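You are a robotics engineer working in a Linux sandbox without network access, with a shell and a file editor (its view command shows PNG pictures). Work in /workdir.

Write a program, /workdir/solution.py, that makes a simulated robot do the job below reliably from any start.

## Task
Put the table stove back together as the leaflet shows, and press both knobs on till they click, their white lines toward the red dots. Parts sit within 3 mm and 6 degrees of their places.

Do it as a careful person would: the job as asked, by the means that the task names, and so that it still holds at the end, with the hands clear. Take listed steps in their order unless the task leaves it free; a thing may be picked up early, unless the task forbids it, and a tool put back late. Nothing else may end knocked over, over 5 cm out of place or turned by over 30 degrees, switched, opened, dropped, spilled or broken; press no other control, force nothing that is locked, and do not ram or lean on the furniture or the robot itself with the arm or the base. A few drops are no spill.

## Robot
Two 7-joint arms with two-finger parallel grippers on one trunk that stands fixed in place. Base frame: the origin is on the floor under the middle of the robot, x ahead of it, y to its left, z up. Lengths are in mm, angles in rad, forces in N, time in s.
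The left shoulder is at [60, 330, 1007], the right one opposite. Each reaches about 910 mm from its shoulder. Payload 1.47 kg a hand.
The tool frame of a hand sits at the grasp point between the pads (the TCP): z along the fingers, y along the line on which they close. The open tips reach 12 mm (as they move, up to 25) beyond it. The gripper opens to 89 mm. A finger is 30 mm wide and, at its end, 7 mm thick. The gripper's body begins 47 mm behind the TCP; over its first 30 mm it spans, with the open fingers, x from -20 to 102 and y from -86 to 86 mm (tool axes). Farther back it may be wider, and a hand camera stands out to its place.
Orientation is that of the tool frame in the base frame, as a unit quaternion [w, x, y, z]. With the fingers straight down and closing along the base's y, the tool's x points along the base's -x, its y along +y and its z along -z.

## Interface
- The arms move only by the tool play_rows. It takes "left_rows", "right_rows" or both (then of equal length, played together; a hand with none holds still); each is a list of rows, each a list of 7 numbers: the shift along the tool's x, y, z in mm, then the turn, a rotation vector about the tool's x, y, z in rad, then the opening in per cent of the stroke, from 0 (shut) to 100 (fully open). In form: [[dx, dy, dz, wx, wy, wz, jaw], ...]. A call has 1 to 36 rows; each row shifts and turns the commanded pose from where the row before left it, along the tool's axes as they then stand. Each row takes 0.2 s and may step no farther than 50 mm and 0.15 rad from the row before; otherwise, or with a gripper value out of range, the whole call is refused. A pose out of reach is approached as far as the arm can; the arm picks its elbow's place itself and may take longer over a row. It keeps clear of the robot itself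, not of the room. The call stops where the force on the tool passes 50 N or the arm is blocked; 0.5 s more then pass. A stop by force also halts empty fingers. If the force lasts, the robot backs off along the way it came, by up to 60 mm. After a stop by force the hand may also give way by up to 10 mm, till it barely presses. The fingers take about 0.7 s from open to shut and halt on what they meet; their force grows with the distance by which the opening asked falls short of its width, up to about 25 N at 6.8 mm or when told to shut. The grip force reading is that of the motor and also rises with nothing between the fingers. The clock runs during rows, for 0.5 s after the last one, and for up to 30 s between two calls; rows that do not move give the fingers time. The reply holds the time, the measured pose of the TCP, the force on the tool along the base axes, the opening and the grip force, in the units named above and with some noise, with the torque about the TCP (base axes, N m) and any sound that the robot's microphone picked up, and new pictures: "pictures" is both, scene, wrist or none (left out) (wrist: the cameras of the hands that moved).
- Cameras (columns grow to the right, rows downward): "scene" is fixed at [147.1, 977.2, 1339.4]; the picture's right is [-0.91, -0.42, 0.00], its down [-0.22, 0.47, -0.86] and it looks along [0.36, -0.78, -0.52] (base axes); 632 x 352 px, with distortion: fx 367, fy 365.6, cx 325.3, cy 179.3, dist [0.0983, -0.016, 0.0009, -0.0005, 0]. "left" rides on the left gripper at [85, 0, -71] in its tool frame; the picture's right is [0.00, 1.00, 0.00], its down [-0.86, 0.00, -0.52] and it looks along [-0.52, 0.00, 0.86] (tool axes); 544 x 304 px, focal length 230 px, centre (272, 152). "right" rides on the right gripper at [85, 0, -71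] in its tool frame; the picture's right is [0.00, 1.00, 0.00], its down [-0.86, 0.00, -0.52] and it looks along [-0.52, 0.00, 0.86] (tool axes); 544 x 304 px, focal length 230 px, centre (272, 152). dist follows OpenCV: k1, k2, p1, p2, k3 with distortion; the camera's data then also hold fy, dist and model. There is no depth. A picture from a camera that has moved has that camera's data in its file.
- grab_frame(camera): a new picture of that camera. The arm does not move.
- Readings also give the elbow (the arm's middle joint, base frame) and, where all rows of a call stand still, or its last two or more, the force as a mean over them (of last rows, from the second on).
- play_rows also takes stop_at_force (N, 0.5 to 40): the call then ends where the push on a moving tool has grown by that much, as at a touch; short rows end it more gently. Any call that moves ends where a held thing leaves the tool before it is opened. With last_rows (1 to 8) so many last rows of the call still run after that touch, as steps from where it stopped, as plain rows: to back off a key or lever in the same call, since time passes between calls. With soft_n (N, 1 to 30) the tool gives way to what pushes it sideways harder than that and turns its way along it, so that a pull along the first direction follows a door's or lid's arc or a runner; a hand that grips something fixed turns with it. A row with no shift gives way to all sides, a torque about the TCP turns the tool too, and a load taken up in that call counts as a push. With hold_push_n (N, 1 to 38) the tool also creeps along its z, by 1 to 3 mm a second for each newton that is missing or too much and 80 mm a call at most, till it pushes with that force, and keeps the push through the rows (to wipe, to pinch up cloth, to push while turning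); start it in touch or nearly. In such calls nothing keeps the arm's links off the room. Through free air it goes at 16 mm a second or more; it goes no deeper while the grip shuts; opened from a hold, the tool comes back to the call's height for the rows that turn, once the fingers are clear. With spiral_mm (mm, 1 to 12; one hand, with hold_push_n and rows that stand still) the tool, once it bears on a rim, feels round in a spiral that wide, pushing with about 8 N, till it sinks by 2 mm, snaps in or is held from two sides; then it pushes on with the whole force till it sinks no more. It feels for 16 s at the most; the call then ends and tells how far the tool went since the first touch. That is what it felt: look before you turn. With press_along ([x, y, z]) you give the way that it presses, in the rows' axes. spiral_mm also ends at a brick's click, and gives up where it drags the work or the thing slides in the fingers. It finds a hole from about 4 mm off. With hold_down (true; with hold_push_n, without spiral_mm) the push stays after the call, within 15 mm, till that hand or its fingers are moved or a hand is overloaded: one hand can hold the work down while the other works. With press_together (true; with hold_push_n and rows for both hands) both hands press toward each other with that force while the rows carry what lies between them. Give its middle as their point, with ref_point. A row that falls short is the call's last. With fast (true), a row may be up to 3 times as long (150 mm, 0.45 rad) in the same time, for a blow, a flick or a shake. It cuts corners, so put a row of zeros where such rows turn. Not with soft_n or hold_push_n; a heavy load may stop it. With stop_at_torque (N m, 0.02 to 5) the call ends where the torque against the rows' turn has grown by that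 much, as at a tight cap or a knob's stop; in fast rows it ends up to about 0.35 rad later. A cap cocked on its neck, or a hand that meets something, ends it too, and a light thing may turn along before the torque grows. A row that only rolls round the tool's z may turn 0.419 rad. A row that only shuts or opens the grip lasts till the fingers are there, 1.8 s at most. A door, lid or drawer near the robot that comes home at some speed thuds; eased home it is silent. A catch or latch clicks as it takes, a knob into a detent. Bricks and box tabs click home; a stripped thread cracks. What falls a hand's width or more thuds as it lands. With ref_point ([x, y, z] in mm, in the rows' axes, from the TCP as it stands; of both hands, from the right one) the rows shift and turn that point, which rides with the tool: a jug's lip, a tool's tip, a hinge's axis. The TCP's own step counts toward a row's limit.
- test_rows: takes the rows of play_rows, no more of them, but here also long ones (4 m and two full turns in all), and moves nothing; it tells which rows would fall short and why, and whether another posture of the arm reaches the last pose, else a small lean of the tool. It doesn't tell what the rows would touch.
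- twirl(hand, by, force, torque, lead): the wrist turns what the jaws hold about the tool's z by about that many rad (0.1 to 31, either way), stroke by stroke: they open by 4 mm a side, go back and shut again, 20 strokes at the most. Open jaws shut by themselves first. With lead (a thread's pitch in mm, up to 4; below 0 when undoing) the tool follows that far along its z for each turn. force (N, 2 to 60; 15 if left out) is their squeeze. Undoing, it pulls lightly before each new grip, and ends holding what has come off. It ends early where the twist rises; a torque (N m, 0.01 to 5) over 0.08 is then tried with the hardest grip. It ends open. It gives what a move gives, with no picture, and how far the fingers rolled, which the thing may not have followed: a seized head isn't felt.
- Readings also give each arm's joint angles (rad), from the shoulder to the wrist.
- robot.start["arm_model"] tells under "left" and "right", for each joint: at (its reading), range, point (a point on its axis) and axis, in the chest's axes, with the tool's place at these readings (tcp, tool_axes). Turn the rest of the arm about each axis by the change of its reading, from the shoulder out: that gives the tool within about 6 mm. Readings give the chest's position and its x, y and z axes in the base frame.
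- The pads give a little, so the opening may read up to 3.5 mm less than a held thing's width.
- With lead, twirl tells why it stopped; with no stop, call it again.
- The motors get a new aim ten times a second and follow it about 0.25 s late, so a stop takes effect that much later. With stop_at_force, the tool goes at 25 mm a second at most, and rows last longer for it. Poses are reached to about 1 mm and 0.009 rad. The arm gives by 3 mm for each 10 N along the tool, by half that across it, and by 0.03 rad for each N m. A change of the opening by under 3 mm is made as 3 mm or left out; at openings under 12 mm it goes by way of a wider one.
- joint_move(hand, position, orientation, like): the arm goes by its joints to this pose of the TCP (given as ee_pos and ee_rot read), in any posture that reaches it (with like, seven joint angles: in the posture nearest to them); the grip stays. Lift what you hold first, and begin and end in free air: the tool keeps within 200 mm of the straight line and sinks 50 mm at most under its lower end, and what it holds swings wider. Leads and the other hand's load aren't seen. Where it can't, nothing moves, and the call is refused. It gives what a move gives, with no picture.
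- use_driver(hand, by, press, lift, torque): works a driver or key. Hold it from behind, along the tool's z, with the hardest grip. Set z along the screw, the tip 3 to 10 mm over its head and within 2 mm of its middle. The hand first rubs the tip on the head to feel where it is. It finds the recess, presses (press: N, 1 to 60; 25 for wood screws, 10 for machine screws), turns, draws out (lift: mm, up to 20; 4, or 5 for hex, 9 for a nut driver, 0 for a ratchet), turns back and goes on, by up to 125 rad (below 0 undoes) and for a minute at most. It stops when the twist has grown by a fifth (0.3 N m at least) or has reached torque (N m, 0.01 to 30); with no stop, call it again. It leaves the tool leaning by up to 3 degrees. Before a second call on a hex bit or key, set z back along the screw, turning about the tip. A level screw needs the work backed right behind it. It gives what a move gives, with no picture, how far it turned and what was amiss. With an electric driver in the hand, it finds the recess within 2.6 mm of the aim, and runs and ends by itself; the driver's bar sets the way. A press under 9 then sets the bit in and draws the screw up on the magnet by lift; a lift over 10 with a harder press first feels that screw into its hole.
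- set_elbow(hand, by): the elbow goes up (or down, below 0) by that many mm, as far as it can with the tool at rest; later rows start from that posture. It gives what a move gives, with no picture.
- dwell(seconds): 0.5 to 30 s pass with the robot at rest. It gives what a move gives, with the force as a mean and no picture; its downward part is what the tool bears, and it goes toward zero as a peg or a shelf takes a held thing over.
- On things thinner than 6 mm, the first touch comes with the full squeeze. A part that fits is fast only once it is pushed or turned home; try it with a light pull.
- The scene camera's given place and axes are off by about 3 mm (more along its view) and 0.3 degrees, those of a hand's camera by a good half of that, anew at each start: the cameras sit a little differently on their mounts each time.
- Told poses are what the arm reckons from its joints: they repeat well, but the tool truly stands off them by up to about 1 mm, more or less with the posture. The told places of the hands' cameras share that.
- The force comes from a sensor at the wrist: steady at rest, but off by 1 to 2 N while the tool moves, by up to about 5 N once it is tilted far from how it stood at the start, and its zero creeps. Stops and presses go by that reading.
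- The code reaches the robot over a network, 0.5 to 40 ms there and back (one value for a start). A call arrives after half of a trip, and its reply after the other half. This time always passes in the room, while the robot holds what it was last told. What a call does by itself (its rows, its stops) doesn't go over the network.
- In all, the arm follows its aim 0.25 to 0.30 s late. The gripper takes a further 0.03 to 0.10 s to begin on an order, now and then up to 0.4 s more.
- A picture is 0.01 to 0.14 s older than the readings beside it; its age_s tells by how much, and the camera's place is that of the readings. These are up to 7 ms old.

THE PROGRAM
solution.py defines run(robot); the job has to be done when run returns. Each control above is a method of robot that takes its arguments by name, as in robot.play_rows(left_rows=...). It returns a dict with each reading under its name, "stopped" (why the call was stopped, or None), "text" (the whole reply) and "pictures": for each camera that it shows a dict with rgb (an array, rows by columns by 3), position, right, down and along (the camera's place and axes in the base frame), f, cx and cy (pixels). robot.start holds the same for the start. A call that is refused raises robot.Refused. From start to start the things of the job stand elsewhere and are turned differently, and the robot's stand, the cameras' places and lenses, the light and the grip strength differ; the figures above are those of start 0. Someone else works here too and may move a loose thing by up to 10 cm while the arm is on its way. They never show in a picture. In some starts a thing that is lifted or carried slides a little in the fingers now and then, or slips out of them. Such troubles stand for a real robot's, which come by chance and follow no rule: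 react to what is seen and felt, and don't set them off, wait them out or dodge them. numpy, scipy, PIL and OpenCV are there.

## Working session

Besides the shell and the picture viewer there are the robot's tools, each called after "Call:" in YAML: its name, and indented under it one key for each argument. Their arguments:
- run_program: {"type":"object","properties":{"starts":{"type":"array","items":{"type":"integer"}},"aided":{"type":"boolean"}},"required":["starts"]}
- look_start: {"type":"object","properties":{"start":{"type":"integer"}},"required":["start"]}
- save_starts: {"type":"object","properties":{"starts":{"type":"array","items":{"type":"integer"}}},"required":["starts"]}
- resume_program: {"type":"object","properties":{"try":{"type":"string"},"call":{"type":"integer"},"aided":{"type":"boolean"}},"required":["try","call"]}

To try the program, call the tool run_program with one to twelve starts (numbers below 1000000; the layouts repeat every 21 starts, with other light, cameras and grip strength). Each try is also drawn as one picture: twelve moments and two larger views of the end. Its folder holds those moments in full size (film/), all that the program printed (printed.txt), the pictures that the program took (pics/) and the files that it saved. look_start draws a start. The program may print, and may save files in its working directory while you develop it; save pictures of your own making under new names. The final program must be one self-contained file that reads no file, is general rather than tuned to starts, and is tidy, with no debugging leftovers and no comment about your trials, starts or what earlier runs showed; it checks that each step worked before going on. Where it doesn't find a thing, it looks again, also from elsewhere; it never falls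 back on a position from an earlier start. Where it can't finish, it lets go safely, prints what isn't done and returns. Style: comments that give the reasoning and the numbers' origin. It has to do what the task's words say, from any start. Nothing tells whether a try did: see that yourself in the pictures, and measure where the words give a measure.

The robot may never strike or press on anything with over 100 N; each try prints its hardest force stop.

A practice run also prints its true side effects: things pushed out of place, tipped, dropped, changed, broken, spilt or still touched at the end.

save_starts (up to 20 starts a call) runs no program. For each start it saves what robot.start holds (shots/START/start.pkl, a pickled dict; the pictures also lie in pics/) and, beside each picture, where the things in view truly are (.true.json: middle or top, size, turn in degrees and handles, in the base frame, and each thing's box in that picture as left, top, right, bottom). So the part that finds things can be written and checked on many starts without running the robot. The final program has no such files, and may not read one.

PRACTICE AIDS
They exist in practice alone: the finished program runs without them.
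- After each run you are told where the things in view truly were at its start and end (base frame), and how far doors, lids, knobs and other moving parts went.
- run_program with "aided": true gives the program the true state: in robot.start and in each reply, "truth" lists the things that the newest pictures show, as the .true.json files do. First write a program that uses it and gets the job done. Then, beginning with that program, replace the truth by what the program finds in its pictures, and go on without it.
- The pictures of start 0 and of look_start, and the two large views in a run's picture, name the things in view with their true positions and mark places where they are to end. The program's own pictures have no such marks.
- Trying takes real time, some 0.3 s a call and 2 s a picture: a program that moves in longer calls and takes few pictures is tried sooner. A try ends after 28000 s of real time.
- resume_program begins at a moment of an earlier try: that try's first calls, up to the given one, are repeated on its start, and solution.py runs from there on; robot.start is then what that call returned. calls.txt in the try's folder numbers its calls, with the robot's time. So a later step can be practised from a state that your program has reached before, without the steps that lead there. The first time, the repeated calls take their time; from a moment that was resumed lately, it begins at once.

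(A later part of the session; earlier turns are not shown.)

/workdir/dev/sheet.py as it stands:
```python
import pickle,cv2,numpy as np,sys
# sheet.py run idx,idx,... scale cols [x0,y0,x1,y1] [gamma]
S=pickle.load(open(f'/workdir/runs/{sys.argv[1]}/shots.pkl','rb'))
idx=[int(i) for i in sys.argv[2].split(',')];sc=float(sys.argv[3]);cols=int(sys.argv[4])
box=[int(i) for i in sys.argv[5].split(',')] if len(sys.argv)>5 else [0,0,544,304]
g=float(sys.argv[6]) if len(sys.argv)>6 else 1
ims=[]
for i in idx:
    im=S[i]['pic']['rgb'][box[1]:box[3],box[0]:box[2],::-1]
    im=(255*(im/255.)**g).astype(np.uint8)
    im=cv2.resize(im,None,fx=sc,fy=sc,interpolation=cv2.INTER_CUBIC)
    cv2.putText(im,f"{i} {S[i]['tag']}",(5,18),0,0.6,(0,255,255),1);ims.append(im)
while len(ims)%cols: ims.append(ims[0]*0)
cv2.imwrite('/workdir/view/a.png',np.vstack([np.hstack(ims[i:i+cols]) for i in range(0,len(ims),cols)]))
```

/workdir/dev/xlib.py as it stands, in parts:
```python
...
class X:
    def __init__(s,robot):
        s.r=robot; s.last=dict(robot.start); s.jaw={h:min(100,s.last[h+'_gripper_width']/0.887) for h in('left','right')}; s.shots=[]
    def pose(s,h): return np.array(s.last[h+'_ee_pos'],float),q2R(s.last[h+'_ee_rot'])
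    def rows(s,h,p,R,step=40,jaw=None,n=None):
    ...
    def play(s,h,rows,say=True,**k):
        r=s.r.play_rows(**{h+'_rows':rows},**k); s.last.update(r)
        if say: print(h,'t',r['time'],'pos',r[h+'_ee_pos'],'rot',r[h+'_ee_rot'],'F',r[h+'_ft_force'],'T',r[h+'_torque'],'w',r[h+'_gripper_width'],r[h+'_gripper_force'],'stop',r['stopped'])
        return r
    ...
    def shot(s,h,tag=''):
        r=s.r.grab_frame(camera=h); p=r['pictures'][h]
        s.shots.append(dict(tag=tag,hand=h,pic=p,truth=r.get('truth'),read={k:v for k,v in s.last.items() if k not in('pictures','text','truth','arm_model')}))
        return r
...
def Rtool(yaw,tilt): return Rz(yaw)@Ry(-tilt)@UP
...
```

Call:
run_program:
  starts: [0,5,17]
  aided: true

```text
start 0: the program ran to its end; ended at 166 s after 129 calls; force stops 0; side effects: none; picture: runs/008_start0/film.png
truly, at the start (base frame, mm): drip dish middle [547.0, 513.0, 746.0], turned -134.0 degrees; large burner cup middle [463.0, 150.0, 752.0], turned -73.0 degrees; large burner ring middle [458.0, 48.0, 748.0], turned -122.0 degrees; large burner cap middle [457.0, -118.0, 748.0], turned -112.0 degrees; pan support middle [759.0, 481.0, 769.0], turned -78.0 degrees; drip dish middle [535.0, -450.0, 746.0], turned -34.0 degrees; small burner cup middle [444.0, -41.0, 752.0], turned -112.0 degrees; small burner ring middle [449.0, -187.0, 748.0], turned -86.0 degrees; small burner cap middle [429.0, 238.0, 748.0], turned -72.0 degrees; pan support middle [745.0, -411.0, 769.0], turned 17.0 degrees; stove knob middle [619.0, 344.0, 752.0], turned 118.0 degrees; stove knob middle [465.0, -285.0, 752.0], turned -77.0 degrees; table stove middle [652.0, 0.0, 783.0], turned -90.0 degrees
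truly, at the end (base frame, mm): drip dish middle [547.0, 513.0, 746.0], turned -134.0 degrees; large burner cup middle [463.0, 150.0, 752.0], turned -73.0 degrees; large burner ring middle [458.0, 48.0, 748.0], turned -122.0 degrees; large burner cap middle [457.0, -118.0, 748.0], turned -112.0 degrees; pan support middle [759.0, 481.0, 769.0], turned -78.0 degrees; drip dish middle [535.0, -450.0, 746.0], turned -34.0 degrees; small burner cup middle [444.0, -41.0, 752.0], turned -112.0 degrees; small burner ring middle [449.0, -187.0, 748.0], turned -86.0 degrees; small burner cap middle [429.0, 238.0, 748.0], turned -72.0 degrees; stove knob middle [619.0, 344.0, 752.0], turned 118.0 degrees; stove knob middle [465.0, -285.0, 752.0], turned -77.0 degrees
left t 3.9 pos [413.1, 210.3, 1059.6] rot [0.001, 1.0, 0.001, -0.001] F [-0.1, 0.0, 0.1] T [0.0, -0.01, 0.0] w 88.7 0.0 stop None
right t 6.0 pos [352.0, -399.7, 1100.2] rot [0.001, 1.0, -0.002, -0.001] F [0.1, 0.2, 0.3] T [-0.03, 0.02, 0.0] w 88.7 0.0 stop None
left top [567.0, 149.4, 836.6] 812.0 [-0.3, 0.5, 0.7] True
left seat [663.5, 142.4, 850.6] 826.0 [-0.3, 0.4, 0.5] True
left rim [663.1, 192.7, 842.5] 817.9 [-0.3, 0.6, 0.5] True
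left spindle [559.9, 35.0, 850.7] 826.1 [-0.3, 0.7, 0.4] True
left table [462.2, 369.9, 764.4] 739.8 [-0.5, 0.2, 0.5] True
right top [566.8, -150.2, 836.2] 811.6 [-0.1, 0.0, 0.3] True
right seat [663.2, -142.9, 850.3] 825.7 [-0.1, -0.1, 0.1] True
right rim [663.3, -192.8, 841.9] 817.3 [-0.2, -0.2, 0.6] True
right spindle [560.0, -34.8, 850.2] 825.6 [-0.3, -0.5, 0.3] True
right table [462.3, -370.6, 764.3] 739.7 [-0.1, -0.3, 0.5] True

start 5: the program ran to its end; ended at 160 s after 129 calls; force stops 0; side effects: none; picture: runs/008_start5/film.png
truly, at the start (base frame, mm): drip dish middle [496.0, 361.0, 746.0], turned -90.0 degrees; large burner cup middle [463.0, 141.0, 752.0], turned -100.0 degrees; large burner ring middle [464.0, 50.0, 748.0], turned -100.0 degrees; large burner cap middle [472.0, -213.0, 748.0], turned 22.0 degrees; pan support middle [751.0, 327.0, 769.0], turned 16.0 degrees; drip dish middle [509.0, -535.0, 746.0], turned -8.0 degrees; small burner cup middle [459.0, -104.0, 752.0], turned -82.0 degrees; small burner ring middle [529.0, -332.0, 748.0], turned -71.0 degrees; small burner cap middle [423.0, -40.0, 748.0], turned 80.0 degrees; pan support middle [704.0, -460.0, 769.0], turned 69.0 degrees; stove knob middle [446.0, 252.0, 752.0], turned 106.0 degrees; stove knob middle [452.0, -287.0, 752.0], turned -180.0 degrees; table stove middle [651.0, -50.0, 783.0], turned -90.0 degrees
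truly, at the end (base frame, mm): drip dish middle [496.0, 361.0, 746.0], turned -90.0 degrees; large burner cup middle [463.0, 141.0, 752.0], turned -100.0 degrees; large burner ring middle [464.0, 50.0, 748.0], turned -100.0 degrees; large burner cap middle [472.0, -213.0, 748.0], turned 22.0 degrees; pan support middle [751.0, 327.0, 769.0], turned 16.0 degrees; drip dish middle [509.0, -535.0, 746.0], turned -8.0 degrees; small burner cup middle [459.0, -104.0, 752.0], turned -82.0 degrees; small burner ring middle [529.0, -332.0, 748.0], turned -71.0 degrees; small burner cap middle [423.0, -40.0, 748.0], turned 80.0 degrees; pan support middle [704.0, -460.0, 769.0], turned 69.0 degrees; stove knob middle [446.0, 252.0, 752.0], turned 106.0 degrees; stove knob middle [452.0, -287.0, 752.0], turned -180.0 degrees
left t 3.9 pos [374.0, 116.1, 1065.8] rot [0.002, 1.0, 0.001, -0.002] F [-0.2, 0.1, 0.5] T [-0.02, -0.04, 0.0] w 88.9 0.1 stop None
right t 6.1 pos [351.9, -400.3, 1099.1] rot [0.001, 1.0, -0.003, -0.001] F [-0.1, 0.3, -0.1] T [-0.04, -0.01, 0.01] w 88.9 0.1 stop None
left top [566.8, 100.2, 836.7] 812.1 [0.1, 0.3, 0.6] True
left seat [661.7, 92.6, 850.5] 825.9 [0.1, -0.1, 0.7] True
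left rim [662.3, 143.3, 842.5] 817.9 [0.1, 0.4, 1.0] True
left spindle [558.7, -15.4, 850.4] 825.8 [0.3, 0.2, 0.9] True
left table [460.5, 370.5, 777.6] 753.0 [-0.3, 0.2, 0.4] True
right top [565.8, -200.2, 836.4] 811.8 [-0.2, -0.2, 0.5] True
right seat [662.2, -192.7, 850.4] 825.8 [-0.3, -0.6, 0.5] True
right rim [662.3, -243.3, 842.6] 818.0 [-0.1, -0.3, 0.4] True
right spindle [558.6, -84.6, 850.3] 825.7 [-0.1, -0.2, 0.4] True
right table [461.5, -370.0, 764.5] 739.9 [-0.2, -0.3, 0.1] True

start 17: the program ran to its end; ended at 165 s after 129 calls; force stops 0; side effects: none; picture: runs/008_start17/film.png
truly, at the start (base frame, mm): drip dish middle [530.0, 374.0, 746.0], turned -158.0 degrees; large burner cup middle [432.0, 177.0, 752.0], turned -85.0 degrees; large burner ring middle [467.0, 102.0, 748.0], turned 179.0 degrees; large burner cap middle [439.0, -347.0, 748.0], turned 0.0 degrees; pan support middle [781.0, 419.0, 769.0], turned -148.0 degrees; drip dish middle [572.0, -455.0, 746.0], turned -111.0 degrees; small burner cup middle [472.0, -39.0, 752.0], turned 3.0 degrees; small burner ring middle [437.0, -123.0, 748.0], turned -91.0 degrees; small burner cap middle [422.0, 32.0, 748.0], turned -4.0 degrees; pan support middle [829.0, -345.0, 769.0], turned 0.0 degrees; stove knob middle [426.0, 248.0, 752.0], turned 177.0 degrees; stove knob middle [531.0, -301.0, 752.0], turned -96.0 degrees; table stove middle [651.0, 0.0, 783.0], turned -90.0 degrees
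truly, at the end (base frame, mm): drip dish middle [530.0, 374.0, 746.0], turned -158.0 degrees; large burner cup middle [432.0, 177.0, 752.0], turned -85.0 degrees; large burner ring middle [467.0, 102.0, 748.0], turned 179.0 degrees; large burner cap middle [436.0, -341.0, 748.0], turned 1.0 degrees; pan support middle [781.0, 419.0, 769.0], turned -148.0 degrees; drip dish middle [572.0, -455.0, 746.0], turned -111.0 degrees; small burner cup middle [472.0, -39.0, 752.0], turned 3.0 degrees; small burner ring middle [437.0, -123.0, 748.0], turned -91.0 degrees; small burner cap middle [422.0, 32.0, 748.0], turned -4.0 degrees; pan support middle [829.0, -345.0, 769.0], turned 0.0 degrees; stove knob middle [426.0, 248.0, 752.0], turned 177.0 degrees; stove knob middle [531.0, -301.0, 752.0], turned -96.0 degrees
left t 4.0 pos [482.2, 127.9, 1044.1] rot [0.0, 1.0, 0.003, -0.002] F [0.2, 0.1, 0.0] T [-0.01, 0.02, 0.01] w 88.7 0.0 stop None
right t 6.1 pos [352.1, -400.0, 1099.6] rot [0.001, 1.0, 0.0, -0.001] F [-0.1, 0.1, -0.3] T [0.0, -0.02, 0.0] w 88.7 0.0 stop None
left top [565.2, 149.2, 836.3] 811.7 [0.6, -0.2, 0.6] True
left seat [662.4, 142.1, 850.2] 825.6 [0.2, -0.1, 0.7] True
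left rim [661.6, 193.0, 842.0] 817.4 [-0.1, -0.2, 1.1] True
left spindle [557.8, 33.4, 850.2] 825.6 [0.2, -0.4, 0.8] True
left table [461.4, 369.7, 773.8] 749.2 [0.0, 0.0, 0.7] True
right top [566.1, -149.4, 836.0] 811.4 [-0.7, -0.6, 0.9] True
right seat [662.2, -141.3, 850.2] 825.6 [-0.4, -0.4, 0.9] True
right rim [662.0, -192.9, 842.1] 817.5 [-0.4, -0.2, 1.0] True
right spindle [558.3, -34.1, 850.3] 825.7 [-0.5, -0.2, 0.9] True
right table [462.2, -370.5, 771.4] 746.8 [0.1, -0.3, 0.7] True
```

```bash
cd /workdir && ls runs; for r in runs/0{08,09,10}*; do echo $r; cut -c1-160 $r/printed.txt | tail -n +3; done
```

```text
003_start0
004_start0
005_start0
006_start0
007_start0
008_start0
008_start17
008_start5
runs/008_start0
left top [567.0, 149.4, 836.6] 812.0 [-0.3, 0.5, 0.7] True
left seat [663.5, 142.4, 850.6] 826.0 [-0.3, 0.4, 0.5] True
left rim [663.1, 192.7, 842.5] 817.9 [-0.3, 0.6, 0.5] True
left spindle [559.9, 35.0, 850.7] 826.1 [-0.3, 0.7, 0.4] True
left table [462.2, 369.9, 764.4] 739.8 [-0.5, 0.2, 0.5] True
right top [566.8, -150.2, 836.2] 811.6 [-0.1, 0.0, 0.3] True
right seat [663.2, -142.9, 850.3] 825.7 [-0.1, -0.1, 0.1] True
right rim [663.3, -192.8, 841.9] 817.3 [-0.2, -0.2, 0.6] True
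right spindle [560.0, -34.8, 850.2] 825.6 [-0.3, -0.5, 0.3] True
right table [462.3, -370.6, 764.3] 739.7 [-0.1, -0.3, 0.5] True
runs/008_start17
left top [565.2, 149.2, 836.3] 811.7 [0.6, -0.2, 0.6] True
left seat [662.4, 142.1, 850.2] 825.6 [0.2, -0.1, 0.7] True
left rim [661.6, 193.0, 842.0] 817.4 [-0.1, -0.2, 1.1] True
left spindle [557.8, 33.4, 850.2] 825.6 [0.2, -0.4, 0.8] True
left table [461.4, 369.7, 773.8] 749.2 [0.0, 0.0, 0.7] True
right top [566.1, -149.4, 836.0] 811.4 [-0.7, -0.6, 0.9] True
right seat [662.2, -141.3, 850.2] 825.6 [-0.4, -0.4, 0.9] True
right rim [662.0, -192.9, 842.1] 817.5 [-0.4, -0.2, 1.0] True
right spindle [558.3, -34.1, 850.3] 825.7 [-0.5, -0.2, 0.9] True
right table [462.2, -370.5, 771.4] 746.8 [0.1, -0.3, 0.7] True
runs/008_start5
left top [566.8, 100.2, 836.7] 812.1 [0.1, 0.3, 0.6] True
left seat [661.7, 92.6, 850.5] 825.9 [0.1, -0.1, 0.7] True
left rim [662.3, 143.3, 842.5] 817.9 [0.1, 0.4, 1.0] True
left spindle [558.7, -15.4, 850.4] 825.8 [0.3, 0.2, 0.9] True
left table [460.5, 370.5, 777.6] 753.0 [-0.3, 0.2, 0.4] True
right top [565.8, -200.2, 836.4] 811.8 [-0.2, -0.2, 0.5] True
right seat [662.2, -192.7, 850.4] 825.8 [-0.3, -0.6, 0.5] True
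right rim [662.3, -243.3, 842.6] 818.0 [-0.1, -0.3, 0.4] True
right spindle [558.6, -84.6, 850.3] 825.7 [-0.1, -0.2, 0.4] True
right table [461.5, -370.0, 764.5] 739.9 [-0.2, -0.3, 0.1] True
runs/009*
runs/010*
cut: 'runs/009*/printed.txt': No such file or directory
cut: 'runs/010*/printed.txt': No such file or directory
```

```bash
cd /workdir && cat > dev/ba.py <<'E'
import pickle,numpy as np,cv2,sys
from scipy.optimize import least_squares
from scipy.spatial.transform import Rotation as Rot
def q2R(q): return Rot.from_quat([q[1],q[2],q[3],q[0]]).as_matrix()
C0=np.array([[0,1,0],[-0.8558,0,-0.5173],[-0.5173,0,0.8558]]).T
def cam(p,cal):
    R=np.array([p['right'],p['down'],p['along']]).T
    return np.array(p['position'])+R@C0.T@cal[:3], R@Rot.from_rotvec(cal[3:6]).as_matrix()
def proj(p,cal,X):
    o,R=cam(p,cal);c=(np.atleast_2d(X)-o)@R
    xy=c[:,:2]/c[:,2:]
    if len(cal)>6: xy=xy*(1+cal[6]+cal[7]*(xy**2).sum(1,keepdims=True))
    return xy*p['f']+[p['cx'],p['cy']]
def dot(p,uv):
    im=p['rgb'].astype(float);u,v=np.round(uv).astype(int)
    if not(14<u<530 and 14<v<290): return None
    w=im[v-14:v+15,u-14:u+15]; red=w[...,0]-w[...,1:].max(2)
    red-=np.median(red)
    if red.max()<50: return None
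    m=(red>0.5*red.max()).astype(np.uint8)
    n,l,st,ce=cv2.connectedComponentsWithStats(m);k=1+np.argmin(np.linalg.norm(ce[1:]-14,axis=1))
    mm=cv2.dilate((l==k).astype(np.uint8),np.ones((5,5)))
    if (w[mm>0].max(1)<60).any(): return None
    ww=np.clip(red/np.median(red[l==k]),0,1)*mm; yy,xx=np.mgrid[-14:15,-14:15]
    return np.array([u+(ww*xx).sum()/ww.sum(),v+(ww*yy).sum()/ww.sum()]),ww.sum()
def solve(run,h,extra=False,verbose=True):
    S=[s for s in pickle.load(open(f'/workdir/runs/{run}/shots.pkl','rb')) if s['hand']==h]
    T=[t for s in S for t in s['truth'] if t['name']=='table stove'][0]['centre']
    D=np.array([[T[0]-64,T[1]+35,812],[T[0]-64,T[1]-35,812.]])
    obs=[]
    for s in S:
        for j in (0,1):
            d=dot(s['pic'],proj(s['pic'],np.zeros(6),D[j])[0])
            if d: obs.append((s,j,d[0]))
    n=8 if extra else 6
    def res(x):
        return np.concatenate([(proj(s['pic'],x[6:],x[3*j:3*j+3])[0]-uv) for s,j,uv in obs])
    r=least_squares(res,np.r_[D.ravel(),np.zeros(n)],x_scale=np.r_[np.ones(9),np.ones(n-3)*0.003],loss='soft_l1',f_scale=0.5)
    np.set_printoptions(precision=2,suppress=True,linewidth=200)
    if verbose: print(run,h,len(obs),'dots',r.x[:6]-np.r_[T[0],T[1],0,T[0],T[1],0],'cam',r.x[6:9],np.degrees(r.x[9:12]),r.x[12:]*100,'rms %.2f'%np.sqrt(np.mean(r.fun**2)),'max %.2f'%abs(r.fun).max())
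    return r.x,S
if __name__=='__main__':
  for run in ('008_start0','008_start5','008_start17'):
    for h in ('left','right'):
        for e in (False,True): solve(run,h,e)
  s=solve(run,h)[1][0]; R=q2R(s['read']['right_ee_rot']); p=s['pic']
  print(R.T@(p['position']-np.array(s['read']['right_ee_pos'])),R.T@p['along'],p['f'],p.keys())
E
python3 dev/ba.py
```

```text
008_start0 left 34 dots [-64.59  35.81 812.85 -64.54 -36.1  812.9 ] cam [-1.03 -0.86  0.77] [-0.24  0.34  0.11] [] rms 0.19 max 0.77
008_start0 left 34 dots [-64.58  35.81 812.86 -64.53 -36.1  812.87] cam [-1.13 -0.92  0.9 ] [-0.23  0.36  0.11] [-0.14  0.12] rms 0.19 max 0.77
008_start0 right 34 dots [-65.73  35.36 810.59 -65.7  -36.63 810.57] cam [-2.15  0.4   4.85] [-0.19 -0.05  0.01] [] rms 0.32 max 1.36
008_start0 right 34 dots [-65.76  35.34 810.7  -65.71 -36.62 810.55] cam [-2.07  0.24  4.88] [-0.22 -0.    0.  ] [ 0.15 -0.4 ] rms 0.31 max 1.33
008_start5 left 34 dots [-65.01  35.57 812.58 -65.05 -36.32 812.65] cam [ 1.07  0.09 -1.75] [-0.05 -0.01  0.14] [] rms 0.21 max 0.66
008_start5 left 34 dots [-65.    35.57 812.6  -65.05 -36.32 812.62] cam [ 0.91  0.06 -1.51] [-0.05 -0.    0.14] [-0.19  0.09] rms 0.20 max 0.65
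008_start5 right 34 dots [-65.3   37.05 810.4  -65.31 -35.   810.41] cam [ 0.87 -0.11  0.14] [ 0.06  0.13 -0.09] [] rms 0.29 max 1.26
008_start5 right 34 dots [-65.32  37.05 810.51 -65.32 -34.99 810.36] cam [ 1.37 -0.25 -0.57] [ 0.03  0.17 -0.09] [ 0.62 -0.39] rms 0.27 max 1.23
008_start17 left 34 dots [-64.17  37.3  812.32 -64.13 -34.52 812.13] cam [-1.38  0.3  -0.71] [-0.27  0.11 -0.03] [] rms 0.45 max 2.07
008_start17 left 34 dots [-64.17  37.33 812.32 -64.1  -34.57 812.04] cam [-0.72  0.09 -2.05] [-0.23  0.18 -0.03] [0.68 0.36] rms 0.44 max 1.98
008_start17 right 34 dots [-64.7   37.28 810.67 -64.72 -34.64 810.66] cam [0.51 1.26 0.06] [-0.14  0.3   0.08] [] rms 0.35 max 1.32
008_start17 right 34 dots [-64.72  37.26 810.72 -64.72 -34.62 810.68] cam [0.25 1.17 0.59] [-0.16  0.32  0.08] [-0.25 -0.22] rms 0.35 max 1.51
008_start17 right 34 dots [-64.7   37.28 810.67 -64.72 -34.64 810.66] cam [0.51 1.26 0.06] [-0.14  0.3   0.08] [] rms 0.35 max 1.32
[ 84.58  -1.3  -69.45] [-0.52 -0.    0.86] 229.5 dict_keys(['position', 'right', 'down', 'along', 'f', 'cx', 'cy', 'age_s', 'rgb'])
```

```bash
cd /workdir && cat > dev/rad.py <<'E'
import sys;sys.path.insert(0,'/workdir/dev')
from ba import *
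from scipy.ndimage import map_coordinates
from scipy.optimize import minimize
from scipy.signal import find_peaks
cal={h:solve('008_start0',h,verbose=False)[0] for h in('left','right')}
for h in cal:
    dz=cal[h][2]-812; cal[h]=cal[h][6:]; cal[h][2]+=dz   # tie to the touched height
def polar(s,c,z,rs,n=120):
    a=np.arange(n)*2*np.pi/n
    X=np.stack([c[0]+rs[:,None]*np.cos(a),c[1]+rs[:,None]*np.sin(a),z+0*rs[:,None]*a],-1)
    uv=proj(s['pic'],cal[s['hand']],X.reshape(-1,3))
    im=s['pic']['rgb'].astype(float)
    return np.stack([map_coordinates(im[...,k],[uv[:,1],uv[:,0]],order=3,mode='nearest') for k in range(3)],-1).reshape(len(rs),n,3)
def prof(s,c,z,r0,r1,rf):
    def cost(c):
        rs=np.arange(rf-1.5,rf+1.5,0.25);P=polar(s,c,z,rs,60);g=np.linalg.norm(np.diff(P,axis=0),axis=2);g=g/(g.sum(0)+10)
        return -(g.mean(1)**2).sum()
    best=min(([c[0]+dx,c[1]+dy] for dx in(-1.5,0,1.5) for dy in(-1.5,0,1.5)),key=cost)
    c=minimize(cost,best,method='Nelder-Mead',options=dict(xatol=0.03,initial_simplex=np.array(best)+[[0,0],[.7,0],[0,.7]])).x
    rs=np.arange(r0,r1,0.1);P=polar(s,c,z,rs);g=np.median(np.linalg.norm(np.diff(P,axis=0),axis=2),axis=1)*10
    pk=find_peaks(g,prominence=5)[0]
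    print(s['tag'],'z',z,c.round(2),[(round(float(rs[i]+.05),2),int(g[i])) for i in pk])
S=pickle.load(open('/workdir/runs/005_start0/shots.pkl','rb'))
prof(S[0],[463,150],764,3,32,28);prof(S[0],[463,150],758,3,32,8)
prof(S[13],[444,-41],764,3,32,22)
prof(S[1],[458,48],756,3,32,29);prof(S[15],[449,-187],756,3,32,23)
prof(S[14],[457,-118],756,3,32,22);prof(S[2],[429,238],756,3,32,16)
prof(S[4],[547,513],753,20,32,27);prof(S[4],[547,513],751,50,70,64);prof(S[4],[547,513],742,20,70,55)
prof(S[5],[759,481],746,60,85,77)
prof(S[3],[619,344],747,10,25,18)
S=pickle.load(open('/workdir/runs/008_start0/shots.pkl','rb'))
for s in S:
    if s['tag'].startswith('seat') and s['tag'].endswith('31 170'):
        y=125*int(s['tag'].split()[0][4:])
        prof(s,[662,y],826,5,30,17 if y>0 else 12);prof(s,[662,y],818,55,80,69)
    if s['tag']=='dots 0 31 170':
        for y in(36,-36): prof(s,[559,y],813.5,1,12,8);prof(s,[587,y],812,1,8,3)
E
python3 dev/rad.py; python3 dev/sheet.py 008_start0 1,2,10,11 5 2 192,80,352,190
```

```text
lcup z 764 [463.34 149.85] [(6.55, 39), (7.75, 234), (8.65, 39), (16.45, 13), (19.05, 106), (19.85, 54), (20.95, 130), (21.85, 21), (26.75, 42), (27.75, 263), (28.65, 35)]
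lcup z 758 [463.28 149.77] [(6.85, 38), (8.05, 225), (8.95, 40), (17.15, 12), (19.75, 105), (21.75, 125), (22.55, 20), (27.85, 40), (28.85, 251), (29.85, 31)]
scup z 764 [442.88 -41.85] [(7.65, 189), (8.75, 27), (13.25, 82), (14.85, 155), (15.85, 20), (20.75, 26), (21.75, 221), (22.75, 19)]
lring z 756 [459.11  47.2 ] [(9.25, 71), (10.35, 176), (11.25, 39), (26.85, 46), (27.75, 225), (28.65, 60)]
sring z 756 [ 447.72 -188.27] [(9.15, 69), (10.35, 112), (21.75, 181), (22.75, 48)]
lcap z 756 [ 455.04 -118.94] [(20.75, 34), (21.55, 41)]
scap z 756 [429.34 237.81] [(14.85, 72), (15.65, 83)]
dish z 753 [548.73 514.31] [(23.95, 38), (25.95, 90), (26.25, 88), (27.25, 43)]
dish z 751 [547.06 513.05] [(51.15, 107), (52.25, 25), (60.65, 23), (61.45, 128), (62.45, 168), (63.45, 28)]
dish z 742 [546.94 513.13] [(25.95, 167), (27.15, 47), (29.05, 76), (29.75, 75), (53.95, 98), (54.95, 25), (64.75, 113), (65.75, 158), (66.85, 24)]
supp z 746 [758.35 480.64] [(69.65, 86), (70.95, 42), (72.45, 37), (77.85, 45)]
knob z 747 [618.77 343.58] [(17.85, 57)]
dots 0 31 170 z 813.5 [560.87  35.81] [(2.05, 29), (2.45, 32), (3.05, 45), (8.05, 59)]
dots 0 31 170 z 812 [587.87  35.89] [(3.35, 107)]
dots 0 31 170 z 813.5 [560.96 -36.18] [(1.45, 26), (2.95, 22), (7.95, 50)]
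dots 0 31 170 z 812 [587.95 -36.12] [(3.45, 123)]
seat1 -25 31 170 z 826 [662.75 127.6 ] [(16.15, 23), (17.15, 133), (18.45, 106), (19.35, 24), (21.55, 22), (22.45, 125), (23.65, 39)]
seat1 -25 31 170 z 818 [662.6  127.63] [(63.55, 76), (66.75, 115), (68.25, 131), (69.15, 95)]
seat-1 -25 31 170 z 826 [ 662.55 -128.77] [(12.35, 24), (13.15, 123), (14.45, 126), (15.35, 24), (21.55, 24), (22.45, 126), (23.65, 58)]
seat-1 -25 31 170 z 818 [ 663.78 -128.57] [(64.95, 17), (67.15, 72), (67.75, 87), (69.55, 25)]
dots 0 31 170 z 813.5 [558.46  35.53] [(1.65, 26), (3.05, 34), (7.85, 47)]
dots 0 31 170 z 812 [585.36  35.61] [(3.35, 79)]
dots 0 31 170 z 813.5 [558.51 -36.51] [(2.05, 26), (2.85, 21), (7.95, 48)]
dots 0 31 170 z 812 [585.5  -36.33] [(3.25, 94)]
seat-1 -25 31 170 z 826 [ 660.86 -128.83] [(12.05, 13), (13.15, 118), (14.25, 61), (22.45, 93), (23.75, 20)]
seat-1 -25 31 170 z 818 [ 660.7  -128.89] [(63.65, 55), (66.85, 106), (68.25, 95), (69.15, 63)]
seat1 -25 31 170 z 826 [660.44 127.04] [(17.15, 117), (18.45, 68), (22.45, 78), (23.65, 30)]
seat1 -25 31 170 z 818 [660.34 127.03] [(63.45, 58), (66.75, 72), (68.15, 79), (69.15, 52)]
```

View /workdir/view/a.png

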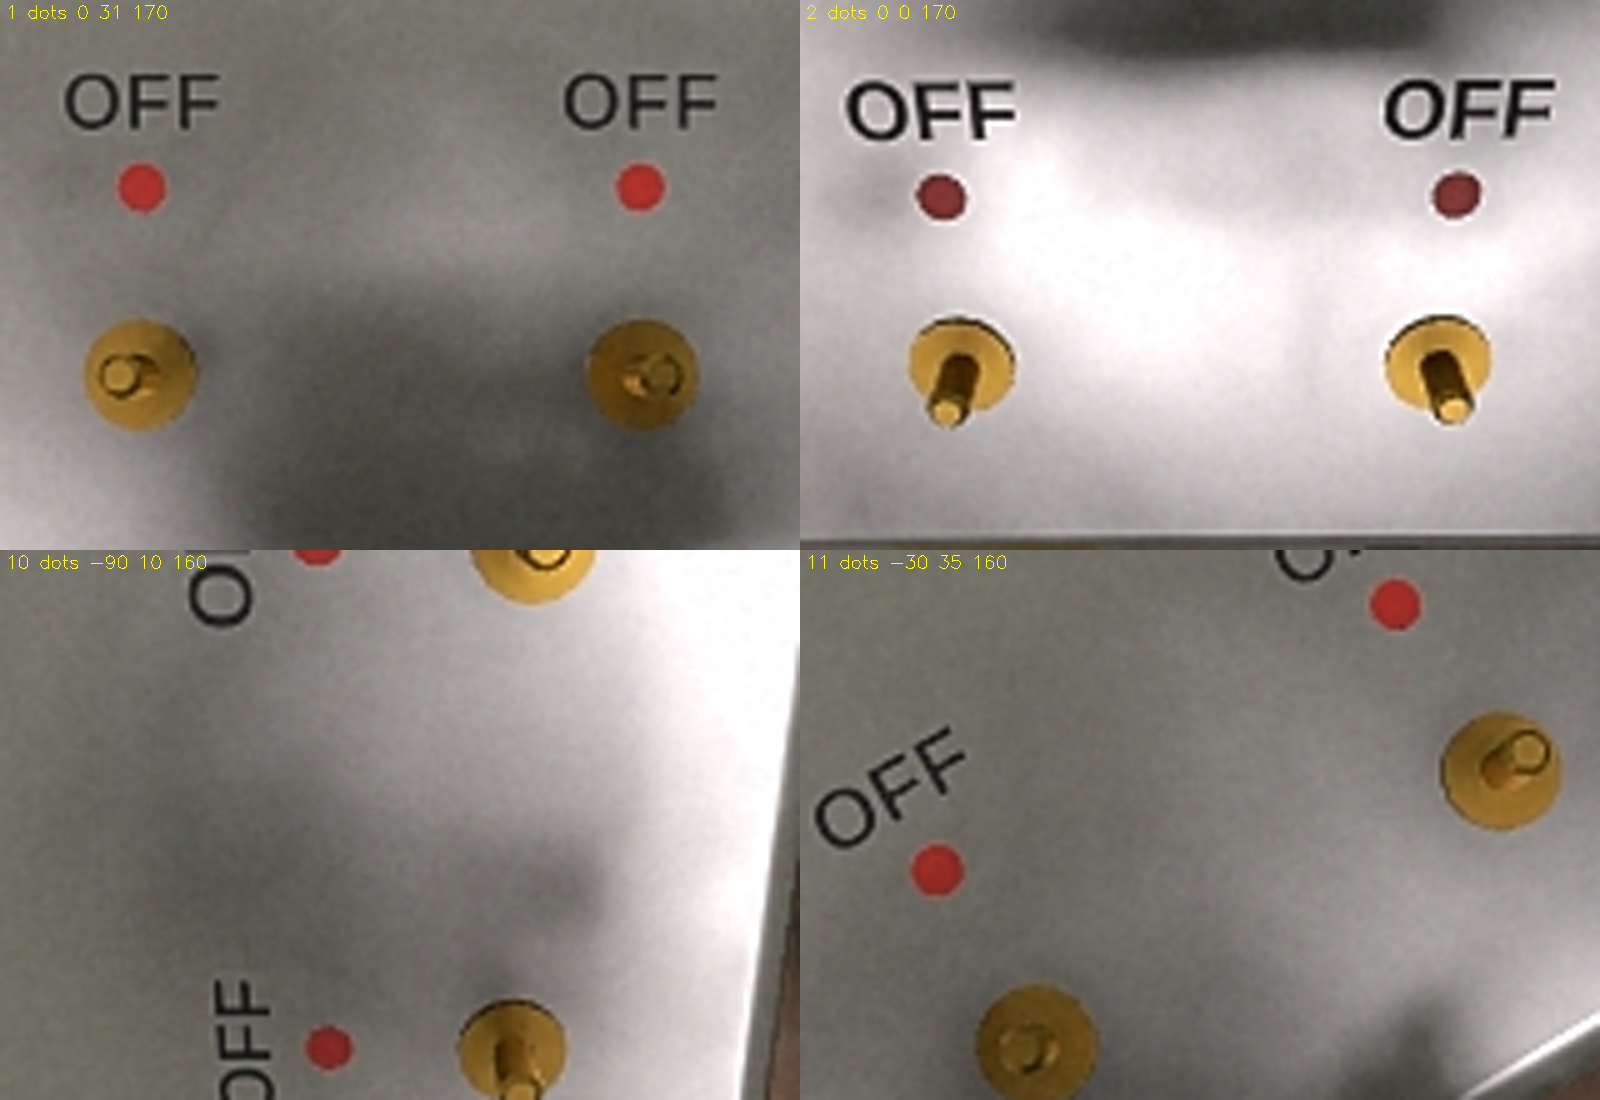

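```bash
cd /workdir && cat > dev/a1.py <<'E'
import itertools, pickle
from dataclasses import dataclass
import cv2
import numpy as np
from scipy.spatial.transform import Rotation

UPWARD=np.array([0,0,1.])
@dataclass(frozen=True)
class Kind:
    name:str; radius:float; height:float; width:float; depth:float; level:float; entry:float
DISH=Kind('drip dish',64,13,54,10,0,14)
LCUP=Kind('large burner cup',28,24,56,12,4,14); SCUP=Kind('small burner cup',22,24,44,12,4,14)
LRING=Kind('large burner ring',29,16,58,8.5,22,28); SRING=Kind('small burner ring',23,16,46,8.5,22,28)
LCAP=Kind('large burner cap',22,16,44,6.5,30,38); SCAP=Kind('small burner cap',16,16,32,6.5,30,38)
SUPPORT=Kind('pan support',78,58,5,20,0,6); KNOB=Kind('stove knob',18,24,14,16,1.5,14)
STEPS=((DISH,DISH),(LCUP,SCUP),(LRING,SRING),(LCAP,SCAP),(SUPPORT,SUPPORT),(KNOB,KNOB))
KINDS={k.name:k for s in STEPS for k in s}
def rot_z(a): return Rotation.from_euler('z',a,degrees=True).as_matrix()
def tool_axes(yaw,tilt): return Rotation.from_euler('ZYX',[yaw,-tilt,180],degrees=True).as_matrix()
def wrap(a,period=360): return (a+period/2)%period-period/2
def tip(w): return 25.5-53.8+np.sqrt(53.8**2-((w-19)/2)**2)
@dataclass
class Pose:
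    p:np.ndarray; yaw:float; tilt:float
    @property
    def R(s): return tool_axes(s.yaw,s.tilt)
    def moved(s,d): return Pose(s.p+d,s.yaw,s.tilt)
    def up(s,d): return s.moved(d*UPWARD)
    def at_height(s,z): return s.up(z-s.p[2])
@dataclass
class Thing:
    kind:Kind; p:np.ndarray; yaw:float=0; placed:bool=False
class Hand:
    def __init__(s,robot,name):
        s.robot,s.name=robot,name; s.reply=robot.start; s.side=1 if name=='left' else -1
        s.shoulder=np.array([60,330*s.side,1007.]); s.opening=89
        s.yaw=-180*s.side
    def read(s,k): return s.reply[f'{s.name}_{k}']
    @property
    def p(s): return np.array(s.read('ee_pos'),float)
    @property
    def R(s): return Rotation.from_quat(np.roll(s.read('ee_rot'),-1)).as_matrix()
    @property
    def pose(s):
        R=s.R; yaw=np.degrees(np.arctan2(-R[0,1],R[1,1]))+180
        return Pose(s.p,s.yaw+wrap(yaw-s.yaw),np.degrees(np.arctan2(R[2,0],-R[2,2])))
    def azimuth(s,p): return np.degrees(np.arctan2(*(p-s.shoulder)[1::-1]))
    def slack(s,pose):
        z=pose.R[:,2]; d=pose.p-247*z-s.shoulder; ax=d@z
        return 649-np.hypot(ax,np.linalg.norm(d-ax*z)-76)
    def play(s,rows,**o):
        for i in range(0,len(rows),36):
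            s.reply=s.robot.play_rows(**{s.name+'_rows':rows[i:i+36]},**o)
            t=[l for l in s.reply['text'].split('\n') if not l.startswith(('left_','right_','time','chest')) and 'allow a turn' not in l and 'as was asked' not in l]
            if t: print('   !',s.reply['time'],t)
            if s.reply['stopped']: break
        s.yaw=s.pose.yaw
        return s.reply['stopped']
    def move(s,*way,step=35,rest=0,**o):
        a=s.pose; p,R=s.p,s.R; rows=[]; jaw=min(100,s.opening/0.89)
        for b in way:
            n=int(np.ceil(max(np.linalg.norm(b.p-a.p)/step,np.hypot(b.yaw-a.yaw,b.tilt-a.tilt)/7.5,1e-3)))
            for t in np.arange(1,n+1)/n:
                q=a.p+t*(b.p-a.p); Q=tool_axes(a.yaw+t*(b.yaw-a.yaw),a.tilt+t*(b.tilt-a.tilt))
                rows.append([*(R.T@(q-p)).tolist(),*Rotation.from_matrix(R.T@Q).as_rotvec().tolist(),jaw]); p,R=q,Q
            a=b
        return s.play(rows+[[0]*6+[jaw]]*rest,**o)
    def set_opening(s,w):
        s.opening=w; return s.play([[0]*6+[min(100,w/0.89)]])
def hand_points(w):
    t=tip(w); P=[]
    for dz,out,half in((0,0,15),(0,7,15),(9,14,15),(30,25,15),(60,42,20)):
        P+=[(x,sg*(w/2+out),t-dz) for x in(-half,0,half) for sg in(-1,1)]
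    P+=[(x,y,-62) for x in(72,102) for y in(-15,15)]+[(-40,y,z) for y in(-40,0,40) for z in(-80,-150)]
    return np.array(P,float)
class Job:
    def __init__(s,robot):
        s.robot=robot; s.hands=[Hand(robot,n) for n in('left','right')]; s.shots=[]; s.things=[]
    def look(s,h,tag):
        r=s.robot.grab_frame(camera=h.name); s.truth=r['truth']
        s.shots.append(dict(tag=tag,hand=h.name,pic=r['pictures'][h.name],truth=r['truth'],p=h.p,R=h.R,width=h.read('gripper_width'),time=h.reply['time']))
    def stove_point(s,x,y,z=0): return s.stove+rot_z(s.stove_yaw)@[x,y,z]
    def true(s,kind,near):
        T=[t for t in s.truth if t['name']==kind.name]
        return min(T,key=lambda t:np.linalg.norm(np.array(t['centre'])-near))
    def update(s,th):
        t=s.true(th.kind,th.p); p=np.array(t['centre'])-[0,0,th.kind.height/2]
        if np.linalg.norm(p-th.p)>3 or t['tilt']: print('   MOVED',th.kind.name,th.p,'->',p,t['tilt'],t['yaw'])
        d=np.linalg.norm(p-th.p); th.p=p; th.yaw=t['yaw']+(90 if th.kind is KNOB else 45); return d
    def update_stove(s):
        for t in s.truth:
            if t['name']=='table stove':
                s.stove_yaw=t['yaw']+90; p=np.array([*t['centre'][:2],812])+rot_z(s.stove_yaw)@[-64.7,0,0]
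                if hasattr(s,'stove') and np.linalg.norm(p-s.stove)>1.5: print('   STOVE MOVED',p-s.stove)
                s.stove=p
    def view_from(s,h,target,dist,yaw,tilt):
        R=tool_axes(yaw,tilt); return Pose(np.array(target,float)-dist*R@[-0.517,0,0.856]-R@[85,0,-71],yaw,tilt)
    def park(s,h): return Pose(np.array([360,440*h.side,1060.]),0,10)
    def survey(s):
        for h in s.hands: h.move(s.park(h))
        for h in s.hands:
            h.move(s.view_from(h,[570,100*h.side,1150],0,0,31),rest=1); s.look(h,'first'); s.update_stove()
            for yaw,tilt,d in((0,31,170),(75,0,180),(-15,0,250),(-105,0,180)):
                h.move(s.view_from(h,s.stove,d,yaw*h.side,tilt),rest=1); s.look(h,'cal')
            h.move(h.pose.at_height(980))
            for x,y in((470,130),(490,430),(780,300),(760,540)):
                h.move(s.view_from(h,[x,y*h.side,740],330,0,31),rest=1); s.look(h,'survey')
            h.move(s.park(h))
        for t in s.truth:
            if t['name'] in KINDS:
                k=KINDS[t['name']]; th=Thing(k,np.array(t['centre'])-[0,0,k.height/2]); s.update(th); s.things.append(th)
    def clearance(s,pts,but=None):
        q=(pts-s.stove)@rot_z(s.stove_yaw)
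        gap=np.maximum(np.maximum(abs(q[:,0]-62)-123,abs(q[:,1])-235),q[:,2]).min()
        cyl=[(t.p,t.kind.radius,t.kind.height) for t in s.things if t is not but]
        cyl+=[(s.stove_point(x,y*sg),r,hh) for sg in(1,-1) for x,y,r,hh in((75,128,69,6),(75,128,24,14),(-27,36,8,14))]
        for c,r,hh in cyl: gap=min(gap,np.maximum(np.linalg.norm(pts[:,:2]-c[:2],axis=1)-r,pts[:,2]-c[2]-hh).min())
        return gap
    def grasp(s,kind,foot,yaw,tilt,out=0):
        R=tool_axes(yaw,tilt); u=-np.clip(tilt/2,-10,10)
        low=kind.height-kind.depth+(15-abs(u))*abs(R[2,0])
        return Pose(foot+rot_z(yaw)@[-out,0,low]-R@[u,0,tip(kind.width)],yaw,tilt)
    def plan(s,th,goal):
        k=th.kind; best=None
        for h in s.hands:
            a0,a1=h.azimuth(th.p),h.azimuth(goal)
            if k is KNOB: turns=[(a0+wrap(th.yaw+f-a0),a1+wrap(s.stove_yaw+f-a1)) for f in(0,180)]
            elif k is SUPPORT: turns=[(a0+wrap(th.yaw+f-a0),a1+wrap(s.stove_yaw+45-a1,90)) for f in(0,90,180,270)]
            else: turns=[(a0+f,a1) for f in range(-120,121,15)]
            for (y0,y1),tilt,out in itertools.product(turns,(0,5,10,15,20,25,30,35,40,45)+((-5,-10,-15) if k is KNOB else ()),(46,60) if k is SUPPORT else (0,)):
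                g,e=s.grasp(k,th.p,y0,tilt,out),s.grasp(k,goal,y1,tilt,out)
                slack=min(h.slack(q) for q in(g,g.up(130),e,e.up(55)))
                twist=max(abs(y0-a0),abs(y1-a1))
                if slack<6 or twist>162: continue
                gap=s.clearance(g.p+hand_points(min(89,k.width+16))@g.R.T,th)
                cost=abs(tilt)+out/3+twist/15+max(0,25-slack)+5*max(0,10-gap)+(0 if th.p[1]*h.side>0 else 2)
                if best is None or cost<best[0]: best=(cost,h,g,e,gap,slack)
        return best
    def travel_z(s): return max([s.stove[2]+14]+[t.p[2]+t.kind.height for t in s.things if t.placed])+18
    def put(s,kind,side):
        goal=s.stove_point(*((-27,36*side) if kind is KNOB else (75,128*side)),kind.level)
        th=max((t for t in s.things if t.kind is kind and not t.placed),key=lambda t:t.p[1]*side)
        for attempt in range(4):
            cost,h,g,e,gap,slack=s.plan(th,goal)
            for o in s.hands:
                if o is not h and np.linalg.norm(o.p-s.park(o).p)>10: o.move(o.pose.at_height(max(o.p[2],930)),s.park(o))
            h.opening=min(89,kind.width+16)
            z=s.travel_z()+35
            if attempt==0 or np.linalg.norm(h.p[:2]-g.p[:2])>3: h.move(h.pose.at_height(max(z,h.p[2])),g.at_height(z),g.up(45),rest=1)
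            s.look(h,'pre '+kind.name)
            if s.update(th)>3: continue
            st=h.move(g,step=5,stop_at_force=4)
            s.look(h,'down '+kind.name)
            if st or s.update(th)>3:
                print('   stopped',st,h.p-g.p); h.move(g.up(45)); continue
            h.set_opening(0); w0=h.read('gripper_width')
            foot=g.R.T@(th.p-g.p); off=g.p[2]-th.p[2]
            zc=s.travel_z()+off
            back=rot_z(e.yaw)@[-{DISH:100,SUPPORT:0}.get(kind,60),0,0]
            way=[g.at_height(zc)]
            if th.p[0]>goal[0]+60: way.append(Pose(np.array([e.p[0],g.p[1],zc]),g.yaw,g.tilt))
            st=h.move(*way,e.moved(back).at_height(zc),step=25,rest=1)
            s.look(h,'peek '+kind.name); s.update_stove()
            t=s.true(kind,h.p); c=np.array(t['centre']); d=h.R.T@(c-h.p)-(foot+g.R.T@[0,0,kind.height/2])
            print(f"{kind.name[:16]:16s} {h.name[0]} tilt {g.tilt} yaw {g.yaw:.0f}>{e.yaw:.0f} gap {gap:.0f} slack {slack:.0f} w {w0} {h.read('gripper_width')} inhand {d.round(1)} tilt {t['tilt']}",end=' ')
            if st or h.read('gripper_width')<kind.width-4:
                print('LOST',st,t); h.opening=89; h.move(h.pose.up(60)); s.look(h,'lost'); s.update(th); continue
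            goal=s.stove_point(*((-27,36*side) if kind is KNOB else (75,128*side)),kind.level)
            e=Pose(goal-e.R@(foot+(d if np.linalg.norm(d)>2 else 0)),e.yaw,e.tilt)
            h.move(e.at_height(zc),e.up(kind.entry-kind.level+6),step=20,rest=1); s.look(h,'over '+kind.name)
            if kind is KNOB:
                h.move(e.up(-12),step=1.5,stop_at_force=35)
                print('sound',h.reply.get('sound'),end=' ')
            else: h.move(e.up(-3),step=2,stop_at_force=5)
            print('end',(h.p-e.p).round(1),h.read('ft_force'),end=' ')
            h.set_opening(min(89,kind.width+12))
            h.move(h.pose.up(50),rest=1); s.look(h,'after '+kind.name); s.update_stove()
            t=s.true(kind,goal); print('=>',(np.array(t['centre'])-goal-[0,0,kind.height/2]).round(1),t['yaw'],t['tilt'])
            th.p=goal; th.placed=True
            return
def run(robot):
    np.set_printoptions(suppress=True)
    j=Job(robot)
    try:
        j.survey()
        for step in STEPS:
            for kind,side in zip(step,(1,-1)): j.put(kind,side)
        for h in j.hands: h.move(h.pose.up(50),j.park(h))
    finally:
        pickle.dump(j.shots,open('shots.pkl','wb'))
        for i in range(25): print('.'*100)
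E
cp dev/a1.py solution.py; python3 -c "
import sys;sys.path.insert(0,'dev')
from a1 import *
import xlib
print(np.abs(tool_axes(20,30)-xlib.Rtool(20,30)).max())
R=tool_axes(20,30);print(np.degrees(np.arctan2(-R[0,1],R[1,1]))+180,np.degrees(np.arctan2(R[2,0],-R[2,2])))"
```

```text
1.5837685461206885e-16
19.99999999999997 29.999999999999996
```

Call:
run_program:
  starts: [0]
  aided: true

```text
start 0: the program ran to its end; ended at 342 s after 214 calls; force stops 0; side effects: none; picture: runs/009_start0/film.png
truly, at the start (base frame, mm): drip dish middle [547.0, 513.0, 746.0], turned -134.0 degrees; large burner cup middle [463.0, 150.0, 752.0], turned -73.0 degrees; large burner ring middle [458.0, 48.0, 748.0], turned -122.0 degrees; large burner cap middle [457.0, -118.0, 748.0], turned -112.0 degrees; pan support middle [759.0, 481.0, 769.0], turned -78.0 degrees; drip dish middle [535.0, -450.0, 746.0], turned -34.0 degrees; small burner cup middle [444.0, -41.0, 752.0], turned -112.0 degrees; small burner ring middle [449.0, -187.0, 748.0], turned -86.0 degrees; small burner cap middle [429.0, 238.0, 748.0], turned -72.0 degrees; pan support middle [745.0, -411.0, 769.0], turned 17.0 degrees; stove knob middle [619.0, 344.0, 752.0], turned 118.0 degrees; stove knob middle [465.0, -285.0, 752.0], turned -77.0 degrees; table stove middle [652.0, 0.0, 783.0], turned -90.0 degrees
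truly, at the end (base frame, mm): drip dish middle [662.0, 127.0, 818.0], turned -173.0 degrees; large burner cup middle [662.0, 127.0, 826.0], turned -67.0 degrees; large burner ring middle [663.0, 127.0, 840.0], turned -165.0 degrees; large burner cap middle [662.0, 127.0, 849.0], turned -97.0 degrees; pan support middle [661.0, 128.0, 841.0], turned -180.0 degrees; drip dish middle [662.0, -128.0, 818.0], turned -1.0 degrees; small burner cup middle [662.0, -128.0, 826.0], turned -131.0 degrees; small burner ring middle [662.0, -127.0, 840.0], turned -102.0 degrees; small burner cap middle [662.0, -128.0, 849.0], turned -111.0 degrees; pan support middle [662.0, -129.0, 841.0], turned 90.0 degrees; stove knob middle [614.0, 31.0, 824.0], turned -117.0 degrees; stove knob middle [506.0, -66.0, 752.0], turned -161.0 degrees; table stove middle [652.0, 0.0, 783.0], turned -90.0 degrees; leaflet middle [953.0, 51.0, 873.0], turned -92.0 degrees
...........................................................................
....................................................................................................
....................................................................................................
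....................................................................................................
....................................................................................................
....................................................................................................
....................................................................................................
....................................................................................................
....................................................................................................
....................................................................................................
....................................................................................................
....................................................................................................
....................................................................................................
....................................................................................................
....................................................................................................
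....................................................................................................
....................................................................................................
....................................................................................................
....................................................................................................
....................................................................................................
....................................................................................................
....................................................................................................
....................................................................................................
....................................................................................................
....................................................................................................
```

```bash
cd /workdir && grep -v '^\.\.\.' runs/009_start0/printed.txt | cut -c1-260
```

```text
drip dish        l tilt 0 yaw 21>-19 gap 46 slack 74 w 55.3 55.3 inhand [ 0.5  0.8 -0.5] tilt 0 end [-0.1  0.3  0. ] [-0.5, 0.8, 0.5] => [-0.3 -1.  -0.5] -173.0 0
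drip dish        r tilt 0 yaw -14>19 gap 40 slack 74 w 54.7 54.7 inhand [-0.4  0.2 -0.8] tilt 0 end [ 0.2 -0.1 -0.7] [-0.6, -0.3, 2.6] => [-0.3  0.  -0.5] -1.0 0
large burner cup l tilt 0 yaw -24>-19 gap 13 slack 71 w 54.7 54.7 inhand [-0.2  1.  -0.6] tilt 0 end [-0.4  0.4 -2.2] [0.7, 3.0, 1.1] => [-1.3  0.  -2. ] -67.0 0
small burner cup r tilt 0 yaw 37>19 gap 11 slack 72 w 43.9 43.9 inhand [-0.2  0.3  0.8] tilt 1 end [ 0.  -0.2 -1.3] [0.0, 0.1, 1.9] => [-0.3  0.  -2. ] -131.0 0
large burner rin l tilt 0 yaw 25>-19 gap 16 slack 69 w 58.0 58.0 inhand [1.6 0.9 0.7] tilt 1 end [ 0.5 -0.2 -1.8] [-0.9, 0.6, 1.3] => [ 1.7 -1.  -2. ] -165.0 0
small burner rin r tilt 0 yaw 35>19 gap 10 slack 68 w 46.1 46.1 inhand [ 0.3 -0.2 -1. ] tilt 1 end [-0.2  1.1 -2.5] [0.2, 0.0, -1.5] => [ 0.7  1.  -2. ] -102.0 0
large burner cap l tilt 0 yaw -33>-19 gap 12 slack 65 w 42.5 42.5 inhand [ 0.2  0.4 -0.6] tilt 1 end [ 0.2 -0.3 -1.1] [-0.2, 0.1, 1.5] => [ 0.7 -1.  -1. ] -97.0 0
small burner cap r tilt 0 yaw 57>19 gap 30 slack 31 w 30.8 30.8 inhand [ 0.3 -0.6  0.3] tilt 1 end [0.6 0.  0.2] [-0.5, 0.0, 2.9] => [ 0.7  0.  -1. ] -111.0 0
pan support      l tilt 0 yaw 57>-45 gap 94 slack 27 w 4.9 4.9 inhand [ 0.5  0.7 -0.5] tilt 0 end [ 0.2 -0.1 -0.1] [-1.2, 0.6, 2.9] => [-0.3  0.   0. ] -180.0 0
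pan support      r tilt 0 yaw -28>45 gap 99 slack 52 w 4.9 4.9 inhand [-0.6 -0.7 -0.3] tilt 1 end [ 1.4 -0.4 -0.3] [0.7, -0.1, -0.6] => [ 0.7 -1.   0. ] 90.0 0
stove knob       l tilt 0 yaw 28>-180 gap 49 slack 125 w 13.1 13.1 inhand [-0.  -0.9 -0. ] tilt 0    ! 307.6 ['left hand out of reach, approached as far as the arm can: row 4 (row 4: joint 3, 7 at its end (1 is at the shoulder); short by 1.0 mm and 0.122 rad)'
   ! 308.3 ['left hand out of reach, approached as far as the arm can: row 1 (row 1: joint 3, 7 at its end (1 is at the shoulder); short by 2.0 mm and 0.122 rad)']
   ! 309.1 ['left hand out of reach, approached as far as the arm can: row 1 (row 1: joint 3, 7 at its end (1 is at the shoulder); short by 1.0 mm and 0.087 rad)']
   ! 309.8 ['left hand out of reach, approached as far as the arm can: row 1 (row 1: joint 3, 7 at its end (1 is at the shoulder); short by 2.0 mm and 0.087 rad)']
sound None end [53.5 -4.6 74.4] [-0.4, 0.9, -0.4] => [53.7 -5.  -1.5] -117.0 0
   ! 313.6 ['left hand out of reach, approached as far as the arm can: row 2 (row 2: joint 3, 7 at its end (1 is at the shoulder); short by 23.0 mm and 0.14 rad)']
stove knob       r tilt 0 yaw 13>-0 gap 23 slack 125 w 13.1 13.1 inhand [ 0.3  0.2 -0.6] tilt 1    ! 325.5 ['right hand out of reach, approached as far as the arm can: row 4 (row 4: the arm would meet the other arm; short by 15.0 mm and 0.0 rad)']
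sound None end [-11.3   0.8  48.1] [-5.1, -2.2, 1.2]    ! 339.7 ['heard: thud']
   ! 340.4 ['right hand out of reach, approached as far as the arm can: row 1 (row 1: the arm would meet the other arm; short by 10.0 mm and 0.0 rad)']
=> [53.7 67.  -1.5] -117.0 0
   ! 341.1 ['left hand out of reach, approached as far as the arm can: row 1 (row 1: the arm would meet the other arm; short by 17.0 mm and 0.0 rad)']
   ! 341.9 ['right hand out of reach, approached as far as the arm can: row 1 (row 1: the arm would meet the other arm; short by 17.0 mm and 0.0 rad)']
```

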